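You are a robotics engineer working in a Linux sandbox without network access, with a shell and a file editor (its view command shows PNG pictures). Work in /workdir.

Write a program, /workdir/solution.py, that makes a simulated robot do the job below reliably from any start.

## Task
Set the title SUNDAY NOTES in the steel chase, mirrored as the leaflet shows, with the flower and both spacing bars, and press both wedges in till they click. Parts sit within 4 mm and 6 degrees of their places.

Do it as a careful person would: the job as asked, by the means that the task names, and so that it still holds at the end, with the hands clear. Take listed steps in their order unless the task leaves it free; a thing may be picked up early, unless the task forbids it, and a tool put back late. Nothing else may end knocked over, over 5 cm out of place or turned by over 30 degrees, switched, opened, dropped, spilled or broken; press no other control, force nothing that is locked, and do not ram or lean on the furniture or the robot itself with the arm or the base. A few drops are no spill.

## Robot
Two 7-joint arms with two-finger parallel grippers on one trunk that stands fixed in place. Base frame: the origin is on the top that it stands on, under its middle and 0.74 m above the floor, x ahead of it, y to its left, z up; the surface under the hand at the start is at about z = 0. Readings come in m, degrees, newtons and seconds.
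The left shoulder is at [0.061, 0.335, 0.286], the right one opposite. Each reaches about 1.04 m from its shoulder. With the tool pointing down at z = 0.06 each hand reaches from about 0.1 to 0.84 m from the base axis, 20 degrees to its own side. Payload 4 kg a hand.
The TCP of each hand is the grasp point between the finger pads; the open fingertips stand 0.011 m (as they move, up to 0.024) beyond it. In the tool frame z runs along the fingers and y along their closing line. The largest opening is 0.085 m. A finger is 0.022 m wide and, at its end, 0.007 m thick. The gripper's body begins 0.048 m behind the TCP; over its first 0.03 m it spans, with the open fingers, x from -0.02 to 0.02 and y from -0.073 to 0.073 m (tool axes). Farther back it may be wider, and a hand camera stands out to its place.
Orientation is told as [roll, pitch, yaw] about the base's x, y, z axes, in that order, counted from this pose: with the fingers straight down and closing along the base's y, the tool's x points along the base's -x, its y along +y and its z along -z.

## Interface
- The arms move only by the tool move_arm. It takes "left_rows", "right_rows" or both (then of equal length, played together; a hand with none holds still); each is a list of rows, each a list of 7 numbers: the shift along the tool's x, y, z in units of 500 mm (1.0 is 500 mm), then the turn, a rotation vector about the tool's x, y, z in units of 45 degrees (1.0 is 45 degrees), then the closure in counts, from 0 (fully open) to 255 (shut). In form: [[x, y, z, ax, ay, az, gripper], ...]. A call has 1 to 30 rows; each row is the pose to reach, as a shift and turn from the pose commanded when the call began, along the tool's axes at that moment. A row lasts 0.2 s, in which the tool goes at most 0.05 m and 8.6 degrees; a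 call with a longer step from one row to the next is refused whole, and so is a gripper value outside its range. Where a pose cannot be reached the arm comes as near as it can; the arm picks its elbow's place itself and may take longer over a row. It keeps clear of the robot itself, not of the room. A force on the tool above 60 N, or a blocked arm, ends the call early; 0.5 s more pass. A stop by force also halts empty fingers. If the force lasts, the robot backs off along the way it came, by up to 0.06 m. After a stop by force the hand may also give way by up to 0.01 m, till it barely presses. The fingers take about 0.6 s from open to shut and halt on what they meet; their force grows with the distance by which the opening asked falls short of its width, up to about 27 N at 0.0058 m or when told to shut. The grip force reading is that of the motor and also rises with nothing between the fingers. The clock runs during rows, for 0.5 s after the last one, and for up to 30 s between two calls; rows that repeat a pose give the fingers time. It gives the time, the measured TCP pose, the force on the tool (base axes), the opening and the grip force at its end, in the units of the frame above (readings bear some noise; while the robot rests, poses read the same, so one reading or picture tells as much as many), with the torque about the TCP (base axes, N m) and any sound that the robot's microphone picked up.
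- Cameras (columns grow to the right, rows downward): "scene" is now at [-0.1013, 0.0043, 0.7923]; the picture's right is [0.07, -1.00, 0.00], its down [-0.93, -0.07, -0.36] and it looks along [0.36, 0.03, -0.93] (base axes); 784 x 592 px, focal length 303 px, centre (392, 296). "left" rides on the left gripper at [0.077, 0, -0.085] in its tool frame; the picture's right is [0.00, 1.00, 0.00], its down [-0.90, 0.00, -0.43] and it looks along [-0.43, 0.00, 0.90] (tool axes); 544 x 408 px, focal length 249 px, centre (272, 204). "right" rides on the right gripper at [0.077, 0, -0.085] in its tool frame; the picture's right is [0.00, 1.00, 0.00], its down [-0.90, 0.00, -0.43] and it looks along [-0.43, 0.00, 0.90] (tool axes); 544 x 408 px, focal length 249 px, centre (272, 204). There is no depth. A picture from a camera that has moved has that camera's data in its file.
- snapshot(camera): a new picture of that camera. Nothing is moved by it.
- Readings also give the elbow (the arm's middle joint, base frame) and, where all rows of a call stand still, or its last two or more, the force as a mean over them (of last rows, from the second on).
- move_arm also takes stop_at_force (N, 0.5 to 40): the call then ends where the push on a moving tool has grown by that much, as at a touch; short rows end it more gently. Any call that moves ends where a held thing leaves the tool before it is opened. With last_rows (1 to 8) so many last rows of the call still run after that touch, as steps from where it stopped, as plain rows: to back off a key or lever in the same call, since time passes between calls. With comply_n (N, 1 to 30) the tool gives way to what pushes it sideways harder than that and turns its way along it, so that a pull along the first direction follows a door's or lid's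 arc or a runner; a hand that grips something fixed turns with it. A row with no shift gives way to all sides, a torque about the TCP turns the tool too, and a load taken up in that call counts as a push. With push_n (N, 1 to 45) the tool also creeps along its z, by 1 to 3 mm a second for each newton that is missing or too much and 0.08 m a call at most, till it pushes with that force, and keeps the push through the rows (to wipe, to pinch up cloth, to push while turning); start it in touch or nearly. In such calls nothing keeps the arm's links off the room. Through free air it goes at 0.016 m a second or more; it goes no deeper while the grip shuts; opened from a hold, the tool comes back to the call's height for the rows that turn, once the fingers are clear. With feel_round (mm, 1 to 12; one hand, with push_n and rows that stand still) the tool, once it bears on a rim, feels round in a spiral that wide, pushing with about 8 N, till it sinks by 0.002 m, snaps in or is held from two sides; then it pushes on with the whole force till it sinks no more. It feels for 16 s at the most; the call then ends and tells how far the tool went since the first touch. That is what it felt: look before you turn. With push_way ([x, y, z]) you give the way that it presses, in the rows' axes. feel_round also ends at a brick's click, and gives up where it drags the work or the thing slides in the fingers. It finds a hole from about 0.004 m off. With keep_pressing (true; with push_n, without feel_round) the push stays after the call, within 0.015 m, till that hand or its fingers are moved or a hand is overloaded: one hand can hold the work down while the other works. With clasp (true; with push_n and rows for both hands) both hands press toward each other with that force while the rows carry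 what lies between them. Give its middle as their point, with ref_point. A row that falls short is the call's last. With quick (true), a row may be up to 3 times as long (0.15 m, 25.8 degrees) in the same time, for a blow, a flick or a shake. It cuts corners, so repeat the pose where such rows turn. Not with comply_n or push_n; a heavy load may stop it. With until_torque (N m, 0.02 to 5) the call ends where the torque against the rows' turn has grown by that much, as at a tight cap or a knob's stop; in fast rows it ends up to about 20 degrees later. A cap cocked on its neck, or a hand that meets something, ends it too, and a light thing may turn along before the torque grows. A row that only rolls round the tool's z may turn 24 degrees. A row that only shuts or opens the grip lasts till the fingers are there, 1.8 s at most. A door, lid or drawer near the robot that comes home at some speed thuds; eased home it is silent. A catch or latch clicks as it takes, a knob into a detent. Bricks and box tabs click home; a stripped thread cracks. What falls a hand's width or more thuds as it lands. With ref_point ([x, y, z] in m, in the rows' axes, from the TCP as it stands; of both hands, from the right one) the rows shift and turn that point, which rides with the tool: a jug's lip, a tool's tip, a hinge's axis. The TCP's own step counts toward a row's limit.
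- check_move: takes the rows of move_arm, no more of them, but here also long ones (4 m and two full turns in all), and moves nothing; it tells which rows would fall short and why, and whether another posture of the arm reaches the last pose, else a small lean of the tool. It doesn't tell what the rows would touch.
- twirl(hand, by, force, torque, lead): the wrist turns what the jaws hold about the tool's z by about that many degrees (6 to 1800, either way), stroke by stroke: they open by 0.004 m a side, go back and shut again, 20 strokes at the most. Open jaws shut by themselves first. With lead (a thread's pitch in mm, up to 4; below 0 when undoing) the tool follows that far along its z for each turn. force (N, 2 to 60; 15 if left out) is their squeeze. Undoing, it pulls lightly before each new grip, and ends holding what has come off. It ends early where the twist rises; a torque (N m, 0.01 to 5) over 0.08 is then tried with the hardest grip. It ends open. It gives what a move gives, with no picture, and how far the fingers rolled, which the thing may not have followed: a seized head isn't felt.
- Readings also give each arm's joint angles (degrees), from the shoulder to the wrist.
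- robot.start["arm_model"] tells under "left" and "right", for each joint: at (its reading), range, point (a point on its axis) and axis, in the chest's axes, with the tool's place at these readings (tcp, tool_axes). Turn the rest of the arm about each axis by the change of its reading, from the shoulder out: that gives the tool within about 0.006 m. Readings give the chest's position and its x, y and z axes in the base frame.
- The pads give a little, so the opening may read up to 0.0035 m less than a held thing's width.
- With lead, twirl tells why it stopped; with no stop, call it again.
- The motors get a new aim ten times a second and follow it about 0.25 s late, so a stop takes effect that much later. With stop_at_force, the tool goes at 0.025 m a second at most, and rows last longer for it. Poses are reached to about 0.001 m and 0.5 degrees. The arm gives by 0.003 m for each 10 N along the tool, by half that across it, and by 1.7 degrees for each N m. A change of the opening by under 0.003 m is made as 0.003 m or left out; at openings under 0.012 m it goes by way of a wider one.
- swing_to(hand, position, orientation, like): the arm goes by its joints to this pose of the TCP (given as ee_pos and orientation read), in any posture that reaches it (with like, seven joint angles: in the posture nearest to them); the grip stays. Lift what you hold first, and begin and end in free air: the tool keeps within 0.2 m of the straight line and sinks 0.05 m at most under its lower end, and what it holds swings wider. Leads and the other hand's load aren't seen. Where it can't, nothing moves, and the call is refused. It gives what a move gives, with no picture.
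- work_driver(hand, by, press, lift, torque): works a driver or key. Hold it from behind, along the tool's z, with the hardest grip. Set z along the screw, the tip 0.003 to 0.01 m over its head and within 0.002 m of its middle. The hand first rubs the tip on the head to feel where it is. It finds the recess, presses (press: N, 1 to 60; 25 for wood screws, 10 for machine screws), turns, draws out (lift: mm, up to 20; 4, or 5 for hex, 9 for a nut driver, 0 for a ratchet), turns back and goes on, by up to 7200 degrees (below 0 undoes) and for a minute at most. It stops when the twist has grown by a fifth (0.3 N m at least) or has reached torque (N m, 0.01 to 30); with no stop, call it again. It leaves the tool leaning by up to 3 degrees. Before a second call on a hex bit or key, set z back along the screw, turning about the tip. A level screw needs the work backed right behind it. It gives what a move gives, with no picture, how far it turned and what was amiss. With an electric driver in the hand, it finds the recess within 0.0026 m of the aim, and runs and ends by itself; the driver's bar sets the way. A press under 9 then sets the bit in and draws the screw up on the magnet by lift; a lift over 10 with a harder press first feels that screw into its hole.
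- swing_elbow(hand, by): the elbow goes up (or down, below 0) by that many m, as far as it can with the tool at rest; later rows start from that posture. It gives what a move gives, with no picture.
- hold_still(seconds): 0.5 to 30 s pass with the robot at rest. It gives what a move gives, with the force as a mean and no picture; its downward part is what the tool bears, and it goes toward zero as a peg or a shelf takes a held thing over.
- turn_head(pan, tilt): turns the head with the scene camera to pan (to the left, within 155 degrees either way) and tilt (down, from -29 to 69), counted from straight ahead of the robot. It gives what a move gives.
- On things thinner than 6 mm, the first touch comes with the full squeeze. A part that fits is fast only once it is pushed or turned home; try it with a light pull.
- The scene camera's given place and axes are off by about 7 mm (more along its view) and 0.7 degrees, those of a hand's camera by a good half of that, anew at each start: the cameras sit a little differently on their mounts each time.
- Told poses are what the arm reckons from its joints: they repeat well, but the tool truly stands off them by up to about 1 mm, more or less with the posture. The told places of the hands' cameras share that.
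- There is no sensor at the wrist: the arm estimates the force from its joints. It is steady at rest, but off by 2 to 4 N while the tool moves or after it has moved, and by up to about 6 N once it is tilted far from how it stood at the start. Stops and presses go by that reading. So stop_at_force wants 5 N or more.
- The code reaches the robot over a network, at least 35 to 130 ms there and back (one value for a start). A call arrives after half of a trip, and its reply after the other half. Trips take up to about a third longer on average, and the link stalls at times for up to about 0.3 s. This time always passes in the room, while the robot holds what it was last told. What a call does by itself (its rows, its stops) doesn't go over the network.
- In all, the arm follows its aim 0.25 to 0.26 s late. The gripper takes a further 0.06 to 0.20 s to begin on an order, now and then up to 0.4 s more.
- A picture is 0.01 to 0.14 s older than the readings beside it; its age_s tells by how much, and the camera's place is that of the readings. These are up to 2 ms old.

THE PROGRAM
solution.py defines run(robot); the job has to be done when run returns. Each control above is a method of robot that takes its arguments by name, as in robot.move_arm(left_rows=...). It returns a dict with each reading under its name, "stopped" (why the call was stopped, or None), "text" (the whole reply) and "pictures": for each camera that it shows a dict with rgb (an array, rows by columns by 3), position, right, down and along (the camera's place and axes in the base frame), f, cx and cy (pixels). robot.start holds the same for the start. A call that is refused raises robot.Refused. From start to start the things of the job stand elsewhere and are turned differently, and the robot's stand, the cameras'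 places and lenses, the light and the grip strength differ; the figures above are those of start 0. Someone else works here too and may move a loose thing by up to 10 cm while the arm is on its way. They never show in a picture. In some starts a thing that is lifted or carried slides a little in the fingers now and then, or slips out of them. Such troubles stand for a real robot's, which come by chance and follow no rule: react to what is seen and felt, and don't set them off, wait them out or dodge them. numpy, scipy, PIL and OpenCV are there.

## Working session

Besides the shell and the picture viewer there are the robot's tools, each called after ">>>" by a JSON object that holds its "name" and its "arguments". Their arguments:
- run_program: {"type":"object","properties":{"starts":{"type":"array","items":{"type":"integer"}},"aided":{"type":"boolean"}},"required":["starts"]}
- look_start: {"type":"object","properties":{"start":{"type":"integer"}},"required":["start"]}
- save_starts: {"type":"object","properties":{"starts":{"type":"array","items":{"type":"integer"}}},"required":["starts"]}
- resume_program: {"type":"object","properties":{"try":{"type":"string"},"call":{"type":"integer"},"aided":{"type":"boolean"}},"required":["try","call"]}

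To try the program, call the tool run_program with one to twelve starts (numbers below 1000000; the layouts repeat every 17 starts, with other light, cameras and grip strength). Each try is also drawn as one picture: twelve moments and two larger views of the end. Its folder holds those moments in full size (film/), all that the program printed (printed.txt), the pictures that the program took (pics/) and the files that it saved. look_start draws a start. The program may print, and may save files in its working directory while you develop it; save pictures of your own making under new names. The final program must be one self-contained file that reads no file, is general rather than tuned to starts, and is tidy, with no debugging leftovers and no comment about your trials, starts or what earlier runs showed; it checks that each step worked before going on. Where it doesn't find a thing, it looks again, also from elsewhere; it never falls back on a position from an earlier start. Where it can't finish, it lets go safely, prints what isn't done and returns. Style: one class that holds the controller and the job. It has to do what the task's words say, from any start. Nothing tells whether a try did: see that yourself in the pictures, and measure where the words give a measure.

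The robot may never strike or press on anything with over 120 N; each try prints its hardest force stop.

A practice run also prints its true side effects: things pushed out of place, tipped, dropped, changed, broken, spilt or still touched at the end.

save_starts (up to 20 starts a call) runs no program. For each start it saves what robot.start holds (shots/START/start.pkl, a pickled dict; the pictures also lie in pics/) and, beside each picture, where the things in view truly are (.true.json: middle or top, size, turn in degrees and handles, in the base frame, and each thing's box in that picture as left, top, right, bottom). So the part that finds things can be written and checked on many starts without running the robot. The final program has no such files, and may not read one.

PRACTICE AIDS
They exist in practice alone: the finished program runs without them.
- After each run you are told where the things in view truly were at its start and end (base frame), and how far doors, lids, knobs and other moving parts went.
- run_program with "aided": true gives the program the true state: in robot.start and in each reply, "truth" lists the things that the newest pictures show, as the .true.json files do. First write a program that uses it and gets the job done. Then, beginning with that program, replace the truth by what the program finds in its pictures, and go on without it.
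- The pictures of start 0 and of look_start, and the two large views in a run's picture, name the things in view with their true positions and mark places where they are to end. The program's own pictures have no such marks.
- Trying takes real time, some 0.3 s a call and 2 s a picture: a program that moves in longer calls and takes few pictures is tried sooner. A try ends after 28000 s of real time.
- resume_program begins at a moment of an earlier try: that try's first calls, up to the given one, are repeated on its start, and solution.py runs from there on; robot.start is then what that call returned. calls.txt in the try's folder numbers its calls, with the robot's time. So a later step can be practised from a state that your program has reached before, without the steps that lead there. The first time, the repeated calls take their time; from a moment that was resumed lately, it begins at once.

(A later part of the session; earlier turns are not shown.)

```bash
cd /workdir && cat src/a_head.py && cut -c1-140 src/a_headglyphs.py | head -12 && cat src/h_job.py src/z_run.py
```

```text
"""Sets SUNDAY NOTES in the chase, step by step as the leaflet shows, and locks it with both wedges.

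Lengths are in metres, angles in degrees, poses are 4 x 4 matrices in the base frame. The chase's own frame lies on
the table under its middle: x points away from the red marks, y towards the leaflet. A part that sits in its place has
the same axes as the chase.
"""
from functools import cache, partial
from itertools import chain, islice, product
from types import SimpleNamespace as Record

import cv2
import numpy as np
from numpy.linalg import inv, norm
from scipy.ndimage import map_coordinates
from scipy.spatial.transform import Rotation

HANDS = ('left', 'right')

# The robot.
UPPER_ARM, FOREARM, WRIST_LENGTH, FINGER_LINK, FULL_OPENING = 0.4208, 0.3143, 0.3095, 0.0572, 0.0853
FINGER_WIDTH, ELBOW_RADIUS = 0.022, 0.062
# The elbow picks its own way: it is given this much room, and may stray so far for each degree that a joint turns.
ELBOW_ROOM, ELBOW_DRIFT = 0.02, 0.0005
LIMIT_MARGIN = (8, 4, 8, 6, 8, 3, 9)
FINGERS_DOWN = np.diag([-1.0, 1.0, -1.0, 1.0])
CAMERA_MOUNT = np.array([[0, -0.90279, -0.43009, 0.077], [1, 0, 0, 0], [0, -0.43009, 0.90279, -0.085], [0, 0, 0, 1]])
# Edges of one half of the open gripper that its camera sees (tool frame).
GRIPPER_EDGES = 1e-3 * np.array([
    [(10.79, 42.61, 7.94), (10.79, 48.49, 8.05)], [(-6.43, 42.5, 10), (6.73, 42.5, 10.04)],
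    [(-10.03, 42.5, -19.43), (-9.97, 42.5, 6.2)], [(7.89, 55.67, -10.02), (7.98, 55.69, -22.21)],
    [(11.29, 8.19, -49.4), (11.35, 14.27, -49.43)], [(10.89, 0.62, -51.12), (10.91, 6.58, -49.53)],
    [(14.13, 26, -53.46), (13.63, 31.92, -46.5)], [(8.08, 61.25, -32.36), (8.07, 65.98, -34.09)],
    [(12.05, 74.48, -39.44), (13.47, 72.44, -45.9)]])

# The chase, and the table that it is screwed to (chase frame).
POCKET, OUTSIDE, RIM, FLOOR = (0.0771, 0.05075), (0.0907, 0.0644), 0.016, 0.004
RED_MARKS = (((-0.0883, 0.0225), (-0.0801, 0.0467)), ((-0.0883, -0.0279), (-0.0801, -0.0037)))
TABLE = ((-0.72, -0.37), (0.73, 0.475))
LEAFLET_WIDTH, LEAFLET_LENGTH, LEAFLET_LEAN = 0.422, 0.308, 27

# Colours: mixes of the logarithms of red, green and blue, each relative to the table's colour.
TONES = {'light': (0.3, 0.5, 0.2), 'dark': (-0.3, -0.5, -0.2), 'red': (1, -1, 0), 'wood': (1, 0, -1),
         'blue': (-1, 0, 1), 'navy': (-1.15, -0.25, 0.9), 'paper': (-1.5, 0.5, 2)}

# The parts; '*' is the flower.
ROWS = ('SUNDAY', 'NOTES*')
NAMES = {'*': 'flower', 'bar': 'spacing bar'}
REVERSIBLE = ('S', 'O', '*', 'bar', 'wedge', 'block')
WIDTHS = {'S': 19, 'U': 23, 'N': 25, 'D': 22, 'A': 23, 'Y': 23, 'O': 23, 'T': 22, 'E': 20, '*': 26}
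HALF_SIZES = {kind: 0.0005 * np.array(size) for kind, size in
              [*((kind, (width, 32, 23)) for kind, width in WIDTHS.items()),
               ('block', (22.5, 32, 23)), ('bar', (153, 18, 14)), ('wedge', (18, 30, 34)), ('chase', (220, 170, 16))]}
RELIEF, CHAMFER = 0.0022, (0.003, 0.003, 0.008)

# The turns from standing face up to the ways in which a part whose sign does not show may rest.
RESTING_SIDES = {'block': (('y', 90), ('x', 90), ('x', 180)), 'bar': (('x', 0), ('x', 90)),
                 'wedge': (('y', 90), ('x', 90), ('x', 0), ('x', 180))}

# Parts are sought on a chart of the table; they are told apart from so many pixels a metre on.
CHART_CELL, CHART_HEIGHT, LEAST_SCALE, CLOSE_LOOK, ALL_ROUND = 0.002, 0.018, 700, 1050, 10000
LEAST_AREA, FLOWER_AREA = {'block': 2.5e-4, 'wedge': 4e-4, 'bar': 5e-4}, 5.2e-4

# Handling.
BOARD, LOWEST_TIPS, BAR_GRIP = 0.005, 0.0062, 0.007
CARRY_HEIGHT, TIPPING = 0.046, 48
VIAS = ((0, 0, 0), (0, -0.13, 0), (-0.16, -0.04, 0), (0.18, -0.04, 0), (0.11, -0.12, 0), (-0.14, 0.05, 0))
MOST_STEPS, MOST_MISHAPS = 150, 20
PARKED = np.array([0, 5, 0, 62, 0, 110, 0])

# Outlines of the raised signs as seen from above, in tenths of a millimetre; holes follow after a slash.
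OUTLINES = {
    'S': '4,132 -18,130 -45,117 -68,87 -79,86 -79,77 -79,38 -74,35 -29,35 -26,62 -9,76 11,75 21,64 24,52 16,38 -45,14 '
         '-60,-2 -70,-19 -76,-42 -75,-73 -63,-102 -44,-120 -24,-129 -4,-132 18,-130 45,-117 68,-87 79,-86 79,-77 '
         '79,-38 74,-35 29,-35 26,-62 9,-76 -11,-75 -21,-64 -24,-52 -16,-38 45,-14 60,2 70,19 76,42 75,73 63,102 '
         '44,120 24,129',
    'U': '-97,132 -101,126 -101,83 -83,80 -83,-35 -77,-66 -66,-91 -48,-114 -21,-130 12,-132 36,-123 59,-104 76,-69 '
         '83,-35 83,80 101,83 101,129 92,132 18,131 14,128 15,86 17,81 32,81 35,74 35,-40 27,-63 12,-73 -5,-76 -26,-66 '
         '-35,-40 -35,74 -32,81 -17,81 -15,86 -14,128 -18,131',
    'N': '109,130 68,131 43,130 -38,-23 -44,11 -44,80 -25,83 -25,126 -30,131 -108,131 -108,83 -93,79 -91,74 -91,-131 '
         '-44,-131 21,-9 39,20 43,14 43,-78 26,-82 26,-131 108,-131 108,-84 91,-81 91,79 109,83',

    # ------------------------------------------------------------ setting

    def seated_parts(self):
        return [Record(kind=kind, pose=self.chase @ slot) for kind, slot in SLOTS[:self.seated]]

    def measure_load(self, hand, view):
        """Finds how the part lies in the fingers now."""
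        load = self.load[hand]
        pose, grip = view.tool @ load.pose, shift(*(inv(load.pose) @ shift(z=0.018))[:3, 3])
        if load.kind == 'bar':
            sigma, starts = np.array([0.0005, 0.0007, 0.0003, 0.005, 0.02, 0.005]), [(0, 0, 0)]
            view = Record(**{**vars(view), 'cover': gripper_boxes(view.tool, load.width + 0.012)})
        else:
            sigma = np.array([0.003, 0.0007, 0.001, 0.01, 0.1, 0.01])
            starts = grid((0, -0.003, 0.003), [0], (0, -0.004)) @ pose[:3, :3].T
        pose, share = fit_part([view], load.kind, pose, sigma, (), starts, grip)
        if share < 0.45:
            raise RuntimeError(f'the {load.kind} has shifted in the hand')
        load.pose = inv(view.tool) @ pose

    def guide(self, hand, poses, slack=0.003):
        """Moves the load gently through some poses; it may meet something only that near to one of them."""
        for tool in poses @ inv(self.load[hand].pose):
            stopped = self.move(hand, [tool], step=0.003, stop_at_force=15)
            self.check_grip(hand)
            if stopped and apart(tool, self.tool(hand))[0] > slack:
                raise RuntimeError(stopped)

    def feel(self, hand, seat, goal):
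        """Moves the load towards a pose in a slot's frame till it meets something, and returns its pose there."""
        load = self.load[hand]
        stopped = self.move(hand, [seat @ goal @ inv(load.pose)], step=0.001, stop_at_force=8)
        pose = inv(seat) @ self.tool(hand) @ load.pose
        self.check_grip(hand)
        if not (stopped or apart(pose, goal)[0] > 0.0015) or apart(pose, goal)[0] > 0.008:
            raise RuntimeError(f'the {load.kind} does not touch where it should')
        return pose

    def lay_bar(self, hand, seat):
        """Lines a bar up against the letters, lowers its free end, feels for the rim with it and lowers the other."""
        self.guide(hand, seat @ np.array([slanted(-4, -8, 26, 26), slanted(-4, -8, 16, 16), slanted(-4, -2, 16, 16)]))
        touch = self.feel(hand, seat, slanted(-4, 3.5, 16, 16) @ turn('z', 0.5))
        if touch[2, 3] > 0.018:
            raise RuntimeError('the bar rests on something')
        seat = seat @ shift(y=touch[1, 3] - 0.0006) @ turn('z', yaw_of(touch))
        self.guide(hand, seat @ np.array([slanted(-4, 0, 16, 16), slanted(-4, 0, 16, 0), slanted(-2, 0, 15, 0)]))
        touch = self.feel(hand, seat, slanted(6, 0, 15, 0))
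        self.guide(hand, seat @ shift(x=touch[0, 3] - 0.0005) @ way_in('bar')[-1:])

    def set_part(self, hand):
        """Carries the load into the next slot, and checks that it sits there."""
        kind, slot = SLOTS[self.seated]
        load, way = self.load[hand], way_in(kind)
        tools = self.chase @ slot @ way @ inv(load.pose)
        if not self.travel(hand, tools[0], tools[-1:]):
            raise RuntimeError(f'no way to the slot of the {kind}')
        self.check_grip(hand)
        view = self.view(hand)
        self.measure_load(hand, view)
        self.chase = self.fit_chase(view, self.chases[hand], 0.0002, [(view.tool @ load.pose, HALF_SIZES[kind], 0.001)])
        seat = self.chase @ slot
        if kind == 'bar':
            self.lay_bar(hand, seat)
        else:
            self.guide(hand, seat @ way[1:], 0.009 if kind == 'wedge' else 0.003)
        part = self.let_go(hand, 0.005)
        if kind == 'wedge':
            return self.drive_in(hand, part)
        self.move(hand, [shift(z=0.025) @ self.aim[hand]])
        if not self.sits(self.view(hand), self.seated):
            raise RuntimeError(f'the {kind} does not sit in its place')
        return self.count_in(part)

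    def drive_in(self, hand, wedge):
        """Presses the wedge that stands in the next slot, harder each time, till it has clicked."""
        for force in (20, 28, 36):
            self.press(hand, self.chase @ SLOTS[self.seated][1] @ shift(z=HALF_SIZES['wedge'][2]), force)
            if self.clicked:
                self.move(hand, [shift(z=0.025) @ self.aim[hand]])
                return self.count_in(wedge)
        raise RuntimeError('the wedge does not click')

    def count_in(self, part):
        """Notes that a part sits in the next slot. The work is to be inspected before and after each bar."""
        self.forget(part)
        self.in_doubt |= any(kind == 'bar' for kind, _ in SLOTS[self.seated:self.seated + 2])
        self.seated, self.detours, self.clicked = self.seated + 1, 0, False

    def press(self, hand, spot, force, way=(0, 0, 0)):
        """Presses down on a spot with the lowest edge of the shut fingers, along a way if given, and lifts them."""
        rot = self.aim[hand][:3, :3]
        tool = frame(rot, spot[:3, 3]) @ shift(0.009 * np.clip(rot[2, 0] / 0.08, -1, 1), 0, -tip_reach(0.012))
        self.go(hand, [shift(z=0.015) @ tool])
        self.set_opening(hand, 0)
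        self.move(hand, [shift(z=-0.002) @ tool], step=0.002, stop_at_force=8)
        start, end = self.aim[hand], shift(*way) @ self.aim[hand]
        poses = [*[start] * 3, *between(start, end, 3 + int(norm(way) / 0.005))]
        self.call('move_arm', **self.rows(hand, poses), push_n=force, push_way=(-rot[2]).tolist())
        self.call('move_arm', **self.rows(hand, between(start, shift(z=0.035) @ start, 7)))
        self.aim[hand] = self.tool(hand)

    def sits(self, view, index):
        """Whether a view shows a part in its slot. A block may stand a little out of its row: the bar lines it up."""
        kind, seat = SLOTS[index][0], self.chase @ SLOTS[index][1]
        others = [part for place, part in enumerate(self.seated_parts()) if place != index]
        boxes = [*boxes_of(others), *self.rim_boxes()]
        if kind not in OUTLINES:
            inset = HALF_SIZES[kind] - (0.003, 0.003, 0)
            top = mapped(seat, inset * grid(*[np.linspace(-1, 1, 20)] * 2, [1]))
            coloured = sample(tone(view, colour_of(kind)), project(view, top[visible(view, top, boxes)])) > 0.5
            return coloured.sum() > 0.9 * len(coloured)
        starts = grid((0, -0.0025), (0, -0.004), [0]) @ seat[:3, :3].T
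        pose, share = fit_part([view], kind, seat, looseness(seat, 0.002, 0.03), boxes, starts)
        out = np.clip(offset(seat, pose)[1], -0.0025, 0)
        return share > 0.45 and near(seat @ shift(y=out), pose, 0.0035, 5) and sign_match(view, kind, pose) > 0.5

    def inspect(self):
        """Looks over the chase. While no wedge is in, setting begins anew at a part that is not in its place."""
        self.in_doubt, self.astray = False, [index for index in range(self.seated) if SLOTS[index][0] != 'wedge']
        for distances in ((0.18, 0.22), (0.15,), (0.25,)):
            view = self.astray and self.look_at('bar', self.chase @ shift(z=RIM), distances, list(self.chases))
            if view:
                self.chase = self.fit_chase(view, self.chase, 0.002)
                self.astray = [index for index in self.astray if not self.sits(view, index)]
                for kind, slot in SLOTS[self.seated:self.seated + 1]:
                    if kind == 'wedge' and self.sits(view, self.seated):
                        self.parts.append(Record(**{**vars(loose(kind, self.chase @ slot)), 'sure': True}))
        first = next((index for index in self.astray if self.redone.count(index) < 2), None)
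        if first is not None and SLOTS[self.seated - 1][0] != 'wedge':
            self.parts += [loose(part.kind, part.pose) for part in reversed(self.seated_parts()[first:])]
            self.seated, self.astray, self.redone = first, [], [*self.redone, first]

    # ------------------------------------------------------------ the job

    def choose(self, kind):
        """A loose part of a kind, or a block that lies so that its sign does not show."""
        for _ in chain([None], self.searches()):
            while True:
                sure = [part for part in self.parts if part.sure and part.kind == kind]
                vague = [part for part in self.parts if not part.sure and part.looks < 3
                         and colour_of(part.kind) == colour_of(kind)]
                sure.sort(key=lambda part: (part.fails, not face_up(part), apart(self.chase, part.pose)[0]))
                if sure and not (sure[0].fails and vague):
                    return sure[0]
                if not vague:
                    break
                here = next((self.aim[hand] for hand in self.busy), self.chase)
                self.examine(min(vague, key=lambda part: (part.looks, part.kind != kind, apart(here, part.pose)[0])))
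            for part in self.parts:
                if part.sure and part.kind == 'block' and kind in OUTLINES:
                    return part
        self.mishaps += MOST_MISHAPS // 2
        raise RuntimeError(f'the {kind} is nowhere to be seen')

    def searches(self):
        """Ever wider searches for parts, one look at a time."""
        yield self.survey()
        yield from self.comb()

    def options(self, part, due):
        """Lists of holds for a part, the best first, each with whether the part is to stay low on its way.

        A part that is due is set, and one that is not face up is rolled; else it goes to a handier spot first.
        """
        verdicts = {}

        def handy(pose):
            key = tuple(np.round(pose[:3], 3).ravel() + 0.0)
            if key not in verdicts:
                verdicts[key] = self.handy(part, pose)
            return verdicts[key]

        def onward():
            if face_up(part):
                return self.setting_holds(part, part.pose) if due else []
            return self.turning_holds(part, part.pose, handy)

        yield onward(), True
        if self.detours < 2 or not due:
            yield self.shifting_holds(part, part.pose, False, handy), True
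        yield onward(), False
        yield self.shifting_holds(part, part.pose, False, handy), False
        if not face_up(part):
            yield self.turning_holds(part, part.pose), False
        yield self.shifting_holds(part, part.pose, False), False
        if part.fails < 6:
            yield self.dragging_holds(part), False

    def advance(self):
        """Does the next thing that has to be done: clears the chase, or brings the next part nearer to its slot."""
        kind, slot = SLOTS[self.seated]
        strays = [part for part in self.parts if self.in_the_way(part) and (part.sure or part.looks < 3)]
        if self.in_doubt and not strays:
            return self.inspect()
        part = min(strays, key=lambda stray: (stray.fails, stray.kind == kind)) if strays else self.choose(kind)
        if not part.sure or (self.suspect(part) and part.looks < 2):
            return self.examine(part)
        placed = part.kind == kind and any(near(self.chase @ slot, twin, 0.003, 4) for twin in twins(kind, part.pose))
        if placed and kind != 'wedge':
            return self.count_in(part)
        for holds, low in self.options(part, part.kind == kind and len(strays) < 2):
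            hold = self.approach(part, holds, low)
            if hold:
                break
        else:
            vars(part).update(vars(loose(part.kind, part.pose)), fails=part.fails + 1)
            self.failed.clear()
            raise RuntimeError(f'no hand can take the {part.kind}')
        if placed and hold.purpose == 'set':
            return self.drive_in(hold.hand, part)
        if hold.purpose == 'drag':
            return self.drag(part, hold)
        if not self.take(part, hold):
            return None
        if hold.purpose == 'set':
            return self.set_part(hold.hand)
        if hold.purpose == 'tip':
            return self.tip_over(hold.hand, part.pose @ hold.grasp.tipped)
        self.detours += not strays and hold.purpose == 'move'
        self.in_doubt |= bool(strays and self.seated)
        return self.put_aside(hold.hand, hold.rest, hold.spots)

    def recover(self):
        """After a mishap: gets the hand clear and empty, and notes where a lost part may lie."""
        for hand in self.busy:
            load = self.load[hand]
            self.in_doubt |= bool(norm((self.aim[hand] - self.chase)[:2, 3]) < 0.15)
            if load and not self.holding(hand):
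                pose = resting(load.kind, np.eye(4), (self.aim[hand] @ load.pose)[:3, 3])
                self.parts.append(loose(load.kind, pose))
                self.load[hand] = None
                self.set_opening(hand, max(load.width, self.state[hand + '_grip_width']) + 0.008)
            self.move(hand, [raised(self.aim[hand], self.shape(hand))], step=0.015)
            if self.load[hand]:
                self.put_aside(hand, upright_frames(self.aim[hand] @ load.pose)[0])

    def get_bearings(self):
        """Finds the chase and the leaflet, calibrates the cameras and looks over the table."""
        pictures = self.robot.start['pictures']
        if not self.scan(pictures['scene']):
            pictures = dict.fromkeys(HANDS)
            for hand in HANDS:
                self.move(hand, [shift(-0.05, 0, 0.15) @ self.aim[hand]], stop_at_force=15)
                self.resting[hand] = self.joints(hand)
            if not self.scan():
                raise RuntimeError('the chase is nowhere to be seen')
        for hand in HANDS:
            self.view(hand, pictures[hand])
        for hand in HANDS:
            self.park(hand)
        self.scan()
        hands = sorted(HANDS, key=lambda hand: -self.toil(hand, self.chase @ shift(z=0.1) @ FINGERS_DOWN))
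        views = [view for view in map(self.sight_chase, hands) if view]
        if not views:
            raise RuntimeError('neither hand finds the chase')
        correction = self.chase @ inv(self.scene_chase)
        self.leaflet, self.overview.pose = correction @ self.leaflet, correction @ self.overview.pose
        for view in (self.overview, *views):
            self.notice(view)

    def attempt(self, step, *arguments):
        """Runs a step and tells if it went well."""
        try:
            step(*arguments)
            return True
        except (RuntimeError, ValueError, IndexError, cv2.error, self.robot.Refused) as trouble:
            print('Trouble:', trouble)
            self.mishaps += 1
            return False

    def wind_up(self, hand):
        """Leaves an arm empty and clear of the work."""
        if self.load[hand]:
            self.move(hand, [shift(z=-self.aim[hand][2, 3]) @ self.aim[hand]], step=0.005, stop_at_force=8)
            self.let_go(hand, 0.016)
        if self.chase is not None and not self.attempt(self.park, hand):
            self.move(hand, [raised(self.aim[hand], self.shape(hand), 0.12)], stop_at_force=15)

    def work(self):
        """Does the job, parks both arms and prints what has come of it."""
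        if self.attempt(self.get_bearings):
            for _ in range(MOST_STEPS):
                if self.seated < len(SLOTS) and self.mishaps < MOST_MISHAPS and not self.attempt(self.advance):
                    while not self.attempt(self.recover) and self.mishaps < MOST_MISHAPS:
                        continue
            if not any(self.load.values()):
                self.attempt(self.inspect)
        for hand in sorted(HANDS, key=lambda hand: not self.load[hand]):
            self.attempt(self.wind_up, hand)
        undone = [NAMES.get(kind, kind) for index, (kind, _) in enumerate(SLOTS)
                  if index >= self.seated or index in self.astray]
        print('Not set: ' + ', '.join(undone) if undone else 'The title is set, and both wedges have clicked.')


def run(robot):
    Typesetter(robot).work()
```

```bash
cd /workdir && cat src/b_geom.py src/c_plan.py
```

```text
# ---------------------------------------------------------------- geometry

def frame(rot=np.eye(3), at=(0.0, 0.0, 0.0)):
    """Poses as 4 x 4 matrices; both arguments may be stacks."""
    pose = np.zeros(np.broadcast_shapes(np.shape(rot)[:-2], np.shape(at)[:-1]) + (4, 4))
    pose[..., :3, :3], pose[..., :3, 3], pose[..., 3, 3] = rot, at, 1.0
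    return pose


def shift(x=0.0, y=0.0, z=0.0):
    return frame(at=(x, y, z))


def nudge(step):
    """The pose given by a shift and a rotation vector."""
    rot = Rotation.from_rotvec(step[..., 3:].reshape(-1, 3)).as_matrix()
    return frame(rot.reshape(step.shape[:-1] + (3, 3)), step[..., :3])


def turn(axis, degrees):
    return nudge(np.multiply.outer(np.radians(degrees), np.eye(6)[3 + 'xyz'.index(axis)]))


def offset(start, end):
    """Shift and rotation vector from one pose to another, in the axes of the first."""
    step = inv(start) @ end
    vector = Rotation.from_matrix(step[..., :3, :3].reshape(-1, 3, 3)).as_rotvec()
    return np.concatenate([step[..., :3, 3], vector.reshape(step.shape[:-2] + (3,))], -1)


def apart(first, second):
    """Distance (m) and angle (degrees) between two poses."""
    step = offset(first, second)
    return norm(step[..., :3], axis=-1), np.degrees(norm(step[..., 3:], axis=-1))


def near(first, second, distance, angle):
    return bool(np.all(np.less(apart(first, second), (distance, angle))))


def yaw_of(pose):
    return np.degrees(np.arctan2(pose[1, 0], pose[0, 0]))


def mapped(pose, points):
    """Points given in a pose's frame, in the frame around it."""
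    return np.asarray(points) @ np.swapaxes(pose[..., :3, :3], -1, -2) + pose[..., None, :3, 3]


def unit(vectors):
    return vectors / np.maximum(norm(vectors, axis=-1, keepdims=True), 1e-12)


def grid(*axes):
    """All combinations of the values along some axes, as rows."""
    return np.stack(np.meshgrid(*axes, indexing='ij'), -1).reshape(-1, len(axes))


def between(start, end, count):
    """`count` even steps from one pose to another (stacks of poses give stacks of steps)."""
    shares = np.arange(1, count + 1)[:, None] / count
    return start[..., None, :, :] @ nudge(offset(start, end)[..., None, :] * shares)


def rod(start, end, radius):
    """A rod as a rounded box: (pose, half sizes, rounding)."""
    start, end = np.asarray(start), np.asarray(end)
    rot = Rotation.align_vectors([end - start], [(0, 0, 1)])[0].as_matrix()
    return frame(rot, (start + end) / 2), (0.0, 0.0, norm(end - start) / 2), radius


def gap(centres, radii, boxes):
    """Least distance between each set of spheres and a list of rounded boxes."""
    least = np.full(centres.shape[:-1], np.inf)
    for pose, half, rounding in boxes:
        beyond = np.abs((centres - pose[:3, 3]) @ pose[:3, :3]) - half
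        distance = norm(np.maximum(beyond, 0), axis=-1) + np.minimum(beyond.max(-1), 0)
        least = np.minimum(least, distance - rounding)
    return (least - radii).min(-1)


# ---------------------------------------------------------------- arm and gripper

def arm_model(start, hand):
    """An arm's joints in the base frame, from what the robot tells of them."""
    told = start['arm_model'][hand]
    chest = frame(Rotation.from_matrix(np.transpose(start['chest axes'])).as_matrix(), start['chest position'])
    axes = unit(np.array(told['axis'])) @ chest[:3, :3].T
    tool = frame(Rotation.from_matrix(np.transpose(told['tool_axes'])).as_matrix(), told['tcp'])
    limits = np.array(told['range']) + np.outer(LIMIT_MARGIN, (1, -1))
    return Record(at=np.array(told['at']), points=mapped(chest, told['point']), axes=axes, tool=chest @ tool,
                  cross=np.cross(np.eye(3), axes[:, None]), limits=limits, side=1 if hand == 'right' else -1)


def forward(arm, joints):
    """Tool poses and the joints' points and axes for (stacks of) joint angles."""
    angle = np.radians(joints - arm.at)[..., None, None]
    spin = np.eye(3) + np.sin(angle) * arm.cross + (1 - np.cos(angle)) * (arm.cross @ arm.cross)
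    links = frame(spin, arm.points - (spin @ arm.points[..., None])[..., 0])
    for joint in range(1, 7):
        links[..., joint, :, :] = links[..., joint - 1, :, :] @ links[..., joint, :, :]
    points = (links[..., :3, :3] @ arm.points[..., None])[..., 0] + links[..., :3, 3]
    return links[..., 6, :, :] @ arm.tool, points, (links[..., :3, :3] @ arm.axes[..., None])[..., 0]


def track(arm, joints, paths):
    """Joint angles along tool paths, moving the joints least as the robot does, and which paths succeed."""
    joints = np.broadcast_to(joints, (len(paths), 7))
    low, high = np.minimum(arm.limits[:, 0], joints - 1), np.maximum(arm.limits[:, 1], joints + 1)
    course, fine = [], np.ones(len(paths), bool)
    for goal in np.swapaxes(paths, 0, 1):
        for _ in range(3):
            tool, points, axes = forward(arm, joints)
            swing = np.cross(tool[:, :3, :3], goal[:, :3, :3], axis=1).sum(2) / 2
            error = np.concatenate([goal[:, :3, 3] - tool[:, :3, 3], swing], 1)
            jacobian = np.concatenate([np.cross(axes, tool[:, None, :3, 3] - points), axes], 2)
            damped = np.swapaxes(jacobian, 1, 2) @ jacobian + 1e-5 * np.eye(6)
            step = np.degrees(jacobian @ np.linalg.solve(damped, error[..., None]))[..., 0]
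            joints = joints + step / np.maximum(1, np.abs(step).max(1, keepdims=True) / 20)
        fine &= (norm(error, axis=1) < 0.003) & ((joints > low) & (joints < high)).all(1)
        course.append(joints)
    return np.stack(course, 1), fine


def zyz(rot):
    """Both sets of z-y-z Euler angles (degrees) of a stack of rotations, along a new last but one axis."""
    angles = np.degrees(np.stack([np.arctan2(rot[..., 1, 2], rot[..., 0, 2]),
                                  np.arccos(np.clip(rot[..., 2, 2], -1, 1)),
                                  np.arctan2(rot[..., 2, 1], -rot[..., 2, 0])], -1))
    return np.stack([angles, (angles * (1, -1, 1) + (360, 180, 360)) % 360 - 180], -2)


def postures(arm, goal):
    """Approximate joint angles for a tool pose, for several places of the elbow."""
    shoulder = arm.points[1]
    span = goal[:3, 3] - WRIST_LENGTH * goal[:3, 2] - shoulder
    length = norm(span)
    if not abs(UPPER_ARM - FOREARM) < length < UPPER_ARM + FOREARM:
        return np.zeros((0, 7))
    along = span / length
    sideways = unit(np.cross(along, (0, 0, 1)))
    ahead = (UPPER_ARM ** 2 - FOREARM ** 2 + length ** 2) / (2 * length)
    swivel = np.radians(np.arange(-60, 61, 15))[:, None]
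    outward = np.cos(swivel) * np.cross(sideways, along) + np.sin(swivel) * sideways
    elbow = ahead * along + np.sqrt(UPPER_ARM ** 2 - ahead ** 2) * outward
    upper, lower = unit(elbow), unit(span - elbow)
    hinge = unit(np.cross(upper, lower))
    first = zyz(np.stack([np.cross(hinge, upper), hinge, upper], -1))
    last = zyz(np.stack([np.cross(hinge, lower), hinge, lower], -2) @ goal[:3, :3] * (-1, -1, 1))
    bend = np.degrees(np.arccos(upper[0] @ lower[0]))
    joints = np.array([[*a, bend, *b] for i in range(len(swivel)) for a in first[i] for b in last[i]])
    joints[:, ::2] *= arm.side * np.array([1, -1, -1, -1])
    inside = ((joints > arm.limits[:, 0] + 2) & (joints < arm.limits[:, 1] - 2)).all(1)
    return joints[inside & (np.abs(joints[:, 2]) < 120)]


def arm_spheres(arm, joints):
    """Centres and radii of spheres that cover the outer upper arm and the forearm."""
    points = forward(arm, joints)[1][..., (1, 3, 5), :]
    weights = [(1 - t, t, 0) for t in (0.5, 0.67, 0.83)] + [(0, 1 - t, t) for t in np.linspace(0, 1, 6)]
    return np.array(weights) @ points, np.array([0.052] * 3 + [ELBOW_RADIUS] + [0.052] * 5)


def tip_reach(opening):
    """How far the fingertips stand beyond the TCP; they travel on an arc."""
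    return 0.0241 - FINGER_LINK + np.sqrt(FINGER_LINK ** 2 - ((opening - 0.012) / 2) ** 2)


def shape_of(opening, load=None):
    """Spheres (tool frame) that cover fingers, gripper, camera and wrist, and points on what the hand holds."""
    opening = load.width if load else max(opening, 0.012)
    tip, pad = tip_reach(opening), opening / 2
    half = [(x, pad + y, tip, 0) for x in (-0.011, 0, 0.011) for y in (0, 0.007)]
    half += [(x, pad + 0.0065, tip - z, 0.0065) for x in (-0.0055, 0.0055) for z in (0.012, 0.024, 0.036)]
    half += [(0, pad + 0.018, tip - 0.052, 0.017), (0, 0.053, -0.058, 0.021), (0, 0.02, -0.066, 0.022),
             (-0.038, 0.014, -0.09, 0.018), (-0.038, 0.014, -0.115, 0.018), (0.058, 0.025, -0.155, 0.026),
             (0.08, 0.008, -0.097, 0.024)]
    spheres = half + [(x, -y, z, r) for x, y, z, r in half] + [(0.045, 0, -0.105, 0.022)]
    spheres += [(0, 0, -z, 0.043) for z in (0.1, 0.14, 0.18, 0.22)] + [(0, 0, -0.265, 0.05)]
    spheres += [(*point, 0) for point in corners_of(load.kind, load.pose)] if load else []
    return Record(centres=np.array(spheres)[:, :3], radii=np.array(spheres)[:, 3], loaded=bool(load))


def raised(tools, shape, height=CARRY_HEIGHT):
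    """Tool poses, lifted if need be till hand and load are above a height."""
    lowest = (mapped(tools, shape.centres)[..., 2] - shape.radii).min(-1)
    return frame(at=np.multiply.outer(np.maximum(0, height - lowest), (0, 0, 1))) @ tools


def gripper_boxes(tool, opening):
    """What of the gripper may hide things from its camera."""
    tip, pad = tip_reach(max(opening, 0.012)), opening / 2
    boxes = [((0, 0, -0.065), (0.02, 0.075, 0.018))]
    for side in (-1, 1):
        boxes += [((0, side * (pad + 0.0075), tip - 0.019), (0.012, 0.0075, 0.02)),
                  ((0, side * (pad / 2 + 0.034), (tip - 0.085) / 2), (0.02, 0.036 - pad / 3, (tip + 0.013) / 2))]
    return [(tool @ shift(*middle), half, 0) for middle, half in boxes]


def other(hand):
    return HANDS[hand == 'left']


def effort(first, second):
    """How long the way between postures is, with 1 for a quarter turn of the shoulder."""
    return norm((first - second) * (1, 1, 1, 1, 1, 1, 0.5), axis=-1) / 90


def strain(arm, joints):
    """How awkward postures are: near the joints' ends, or with the arm twisted."""
    room = np.minimum(joints - arm.limits[:, 0], arm.limits[:, 1] - joints).min(-1)
    return np.maximum(0, 1 - room / 20) + (joints[..., 2] / 90) ** 2 + (joints[..., 4] / 120) ** 2


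# ---------------------------------------------------------------- places and grasps

def slots():
    """Kind and pose (chase frame) of every part, in the leaflet's order."""
    places, wedges = [], []
    for letters, y in zip(ROWS, (POCKET[1] - 0.016, POCKET[1] - 0.066)):
        x = POCKET[0]
        for kind in letters:
            places.append((kind, shift(x - HALF_SIZES[kind][0], y, FLOOR + HALF_SIZES[kind][2])))
            x -= 2 * HALF_SIZES[kind][0]
        places.append(('bar', shift(0, y - 0.025, FLOOR + HALF_SIZES['bar'][2])))
        wedges.append(('wedge', shift((x - POCKET[0]) / 2, y, FLOOR + HALF_SIZES['wedge'][2])))
    return places + wedges


SLOTS = slots()
HOVER = shift(z=-0.045)
STANDOFFS = [shift(x, y, -0.085) for x, y in ((-0.015, 0.04), (-0.015, -0.04), (0.02, 0.04), (0.02, -0.04), (0, 0))]
QUARTER_TURNS = frame(np.round(Rotation.create_group('O').as_matrix()))


def corners_of(kind, pose):
    """The corners of seven cross-sections of a part."""
    return mapped(pose, grid(np.linspace(-1, 1, 7), (-1, 1), (-1, 1)) * HALF_SIZES[kind])


def grounded(kind, pose, table=0.0):
    """The pose, lifted if it would put a corner of the part into the table."""
    return shift(z=max(0, table - corners_of(kind, pose)[:, 2].min())) @ pose


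def distance_to(part, new):
    """How far the middle of a new part lies outside a known one."""
    return gap(new.pose[None, :3, 3], 0, [(part.pose, HALF_SIZES[part.kind], 0)])


def loose(kind, pose):
    """A part that is thought to lie at a pose, but has not been seen well there."""
    return Record(kind=kind, pose=pose, sure=False, quality=0, looks=0, fails=0)


def boxes_of(parts):
    return [(part.pose, HALF_SIZES[part.kind], 0) for part in parts]


def twins(kind, pose):
    """The poses in which a part looks the same."""
    return [pose, pose @ turn('z', 180)] if kind in REVERSIBLE else [pose]


def face_up(part):
    return part.pose[2, 2] > 0.7


def upright_frames(pose):
    """The four frames in a part that are square to it and whose z axis points up."""
    return QUARTER_TURNS[np.argsort(-(pose @ QUARTER_TURNS)[:, 2, 2])[:4]]


def grasps_on(kind, box, leans, low, limit=0.011, cost=0.0):
    """Grasps that close along the y axis of a frame in a part, with the fingers leaning to point along its x axis.

    The fingers' lowest corner is `low` above the part's bottom, and their tips no farther than `limit` along x.
    """
    half = np.abs(box[:3, :3].T) @ HALF_SIZES[kind]
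    for lean in leans:
        dip = FINGER_WIDTH / 2 * np.sin(np.radians(lean))
        tips = box @ shift(min(dip, limit), 0, low - half[2] + abs(dip)) @ turn('y', -lean)
        for spin in (0, 180):
            pose = tips @ turn('z', spin) @ FINGERS_DOWN @ shift(z=-tip_reach(2 * half[1]))
            yield Record(pose=pose, width=2 * half[1], box=box, cost=cost + abs(lean) / 40)


def setting_grasps(kind, slot):
    """Grasps with which the fingers stay clear of the rim and of the neighbours when a part goes into its slot."""
    grasps = []
    for lean in (0, 10, -10, 20, -20):
        if kind == 'bar':
            grasps += grasps_on(kind, np.eye(4), [lean], BAR_GRIP, 0.00022 * min(lean, 5) - 0.0735, abs(lean) / 40)
        else:
            low = 0.019 if kind == 'wedge' else 0.013 if slot[1, 3] > 0 else 0.0148
            grasps += grasps_on(kind, np.eye(4), [lean], low, HALF_SIZES[kind][0] - FINGER_WIDTH / 2 - 0.001)
    return grasps


def moving_grasps(kind, pose):
    """Grasps for taking a part from where it lies to somewhere better, askew ones included."""
    grasps = []
    for box in upright_frames(pose):
        half = np.abs(box[:3, :3].T) @ HALF_SIZES[kind]
        if half[1] < 0.03:
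            deep, shallow = max(LOWEST_TIPS, 2 * half[2] - 0.016), 2 * half[2] - 0.007
            grasps += grasps_on(kind, box, (0, 15, 30, 45, 60), deep)
            grasps += grasps_on(kind, box, (0, 15), shallow, cost=0.6)
            grasps += grasps_on(kind, box, (0, 20, -20), shallow, -0.07 if kind == 'bar' else -0.004, 1.5)
            for skew in (12, -12, 24, -24):
                for grasp in grasps_on(kind, box, (45, 60), deep, cost=1 + abs(skew) / 12):
                    grasp.pose = box @ turn('z', skew) @ inv(box) @ grasp.pose
                    grasps.append(grasp)
    return grasps


def rolling_grasps(kind, pose):
    """Grasps with which a part can be rolled by a quarter turn, towards standing face up."""
    grasps = []
    for box in upright_frames(pose):
        half = np.abs(box[:3, :3].T) @ HALF_SIZES[kind]
        if half[1] < 0.03 and (box[2, 0] < -0.5 or (box[2, 2] < -0.5 and abs(box[1, 1]) > 0.5)):
            for lean in (35, 55):
                limit = half[0] - LOWEST_TIPS - FINGER_WIDTH / 2 * np.cos(np.radians(lean))
                grasps += grasps_on(kind, box, [lean], LOWEST_TIPS, limit)
    return grasps


def tipping_grasps(pose):
    """Grasps on a bar that lies on its side, each with the tool's pose that leans it over one of its lower edges."""
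    for box in upright_frames(pose):
        for grasp in grasps_on('bar', box, [0], 0.0125) if abs(box[0, 0]) > 0.5 else ():
            edge = box @ shift(0, *HALF_SIZES['bar'][:0:-1] * (1, -1))
            grasp.tipped = edge @ turn('x', -TIPPING) @ inv(edge) @ grasp.pose
            yield grasp


def dragging_grasps(kind, pose):
    """Places for the shut fingers on top of a part."""
    for box, y in product(upright_frames(pose), (0, 0.005, -0.005)):
        top = box @ shift(0, y, np.abs(box[:3, 2]) @ HALF_SIZES[kind])
        yield Record(pose=top @ FINGERS_DOWN @ shift(z=-tip_reach(0.012)), top=top, width=0.0, cost=100 * abs(y))


def squared(part_in_tool):
    """How a part lies in the hand once the fingers have centred it and turned it parallel to themselves."""
    across = part_in_tool[:3, np.abs(part_in_tool[1, :3]).argmax()]
    rot = Rotation.align_vectors([(0, np.sign(across[1]), 0)], [across])[0].as_matrix()
    return frame(rot @ part_in_tool[:3, :3], part_in_tool[:3, 3] * (1, 0, 1))


def slanted(x, y, left, right):
    """A bar's pose in its slot's frame, from its shift and the heights of its ends in millimetres."""
    slope = np.degrees(np.arcsin((left - right) / (2000 * HALF_SIZES['bar'][0])))
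    return shift(*0.001 * np.array([x, y, (left + right) / 2])) @ turn('y', slope)


def way_in(kind):
    """A part's way into its slot (slot frame).

    A block goes down at some distance, against the far side, and then up to its neighbour without pressing on it,
    since a row with an open side buckles.
    """
    if kind == 'bar':
        return np.array([slanted(-4, -8, 36, 36), slanted(0.8, 0, 6.5, 0)])
    if kind == 'wedge':
        return frame(at=0.001 * np.array([(-0.2, 0, 30), (-0.2, 0, 24), (-0.2, 0, 1)]))
    return frame(at=0.001 * np.array([(-5, -4, 33), (-5, -4, 20), (-5, -4, 1), (-5, 1.2, 1), (-0.5, 0.3, 0.8)]))
```

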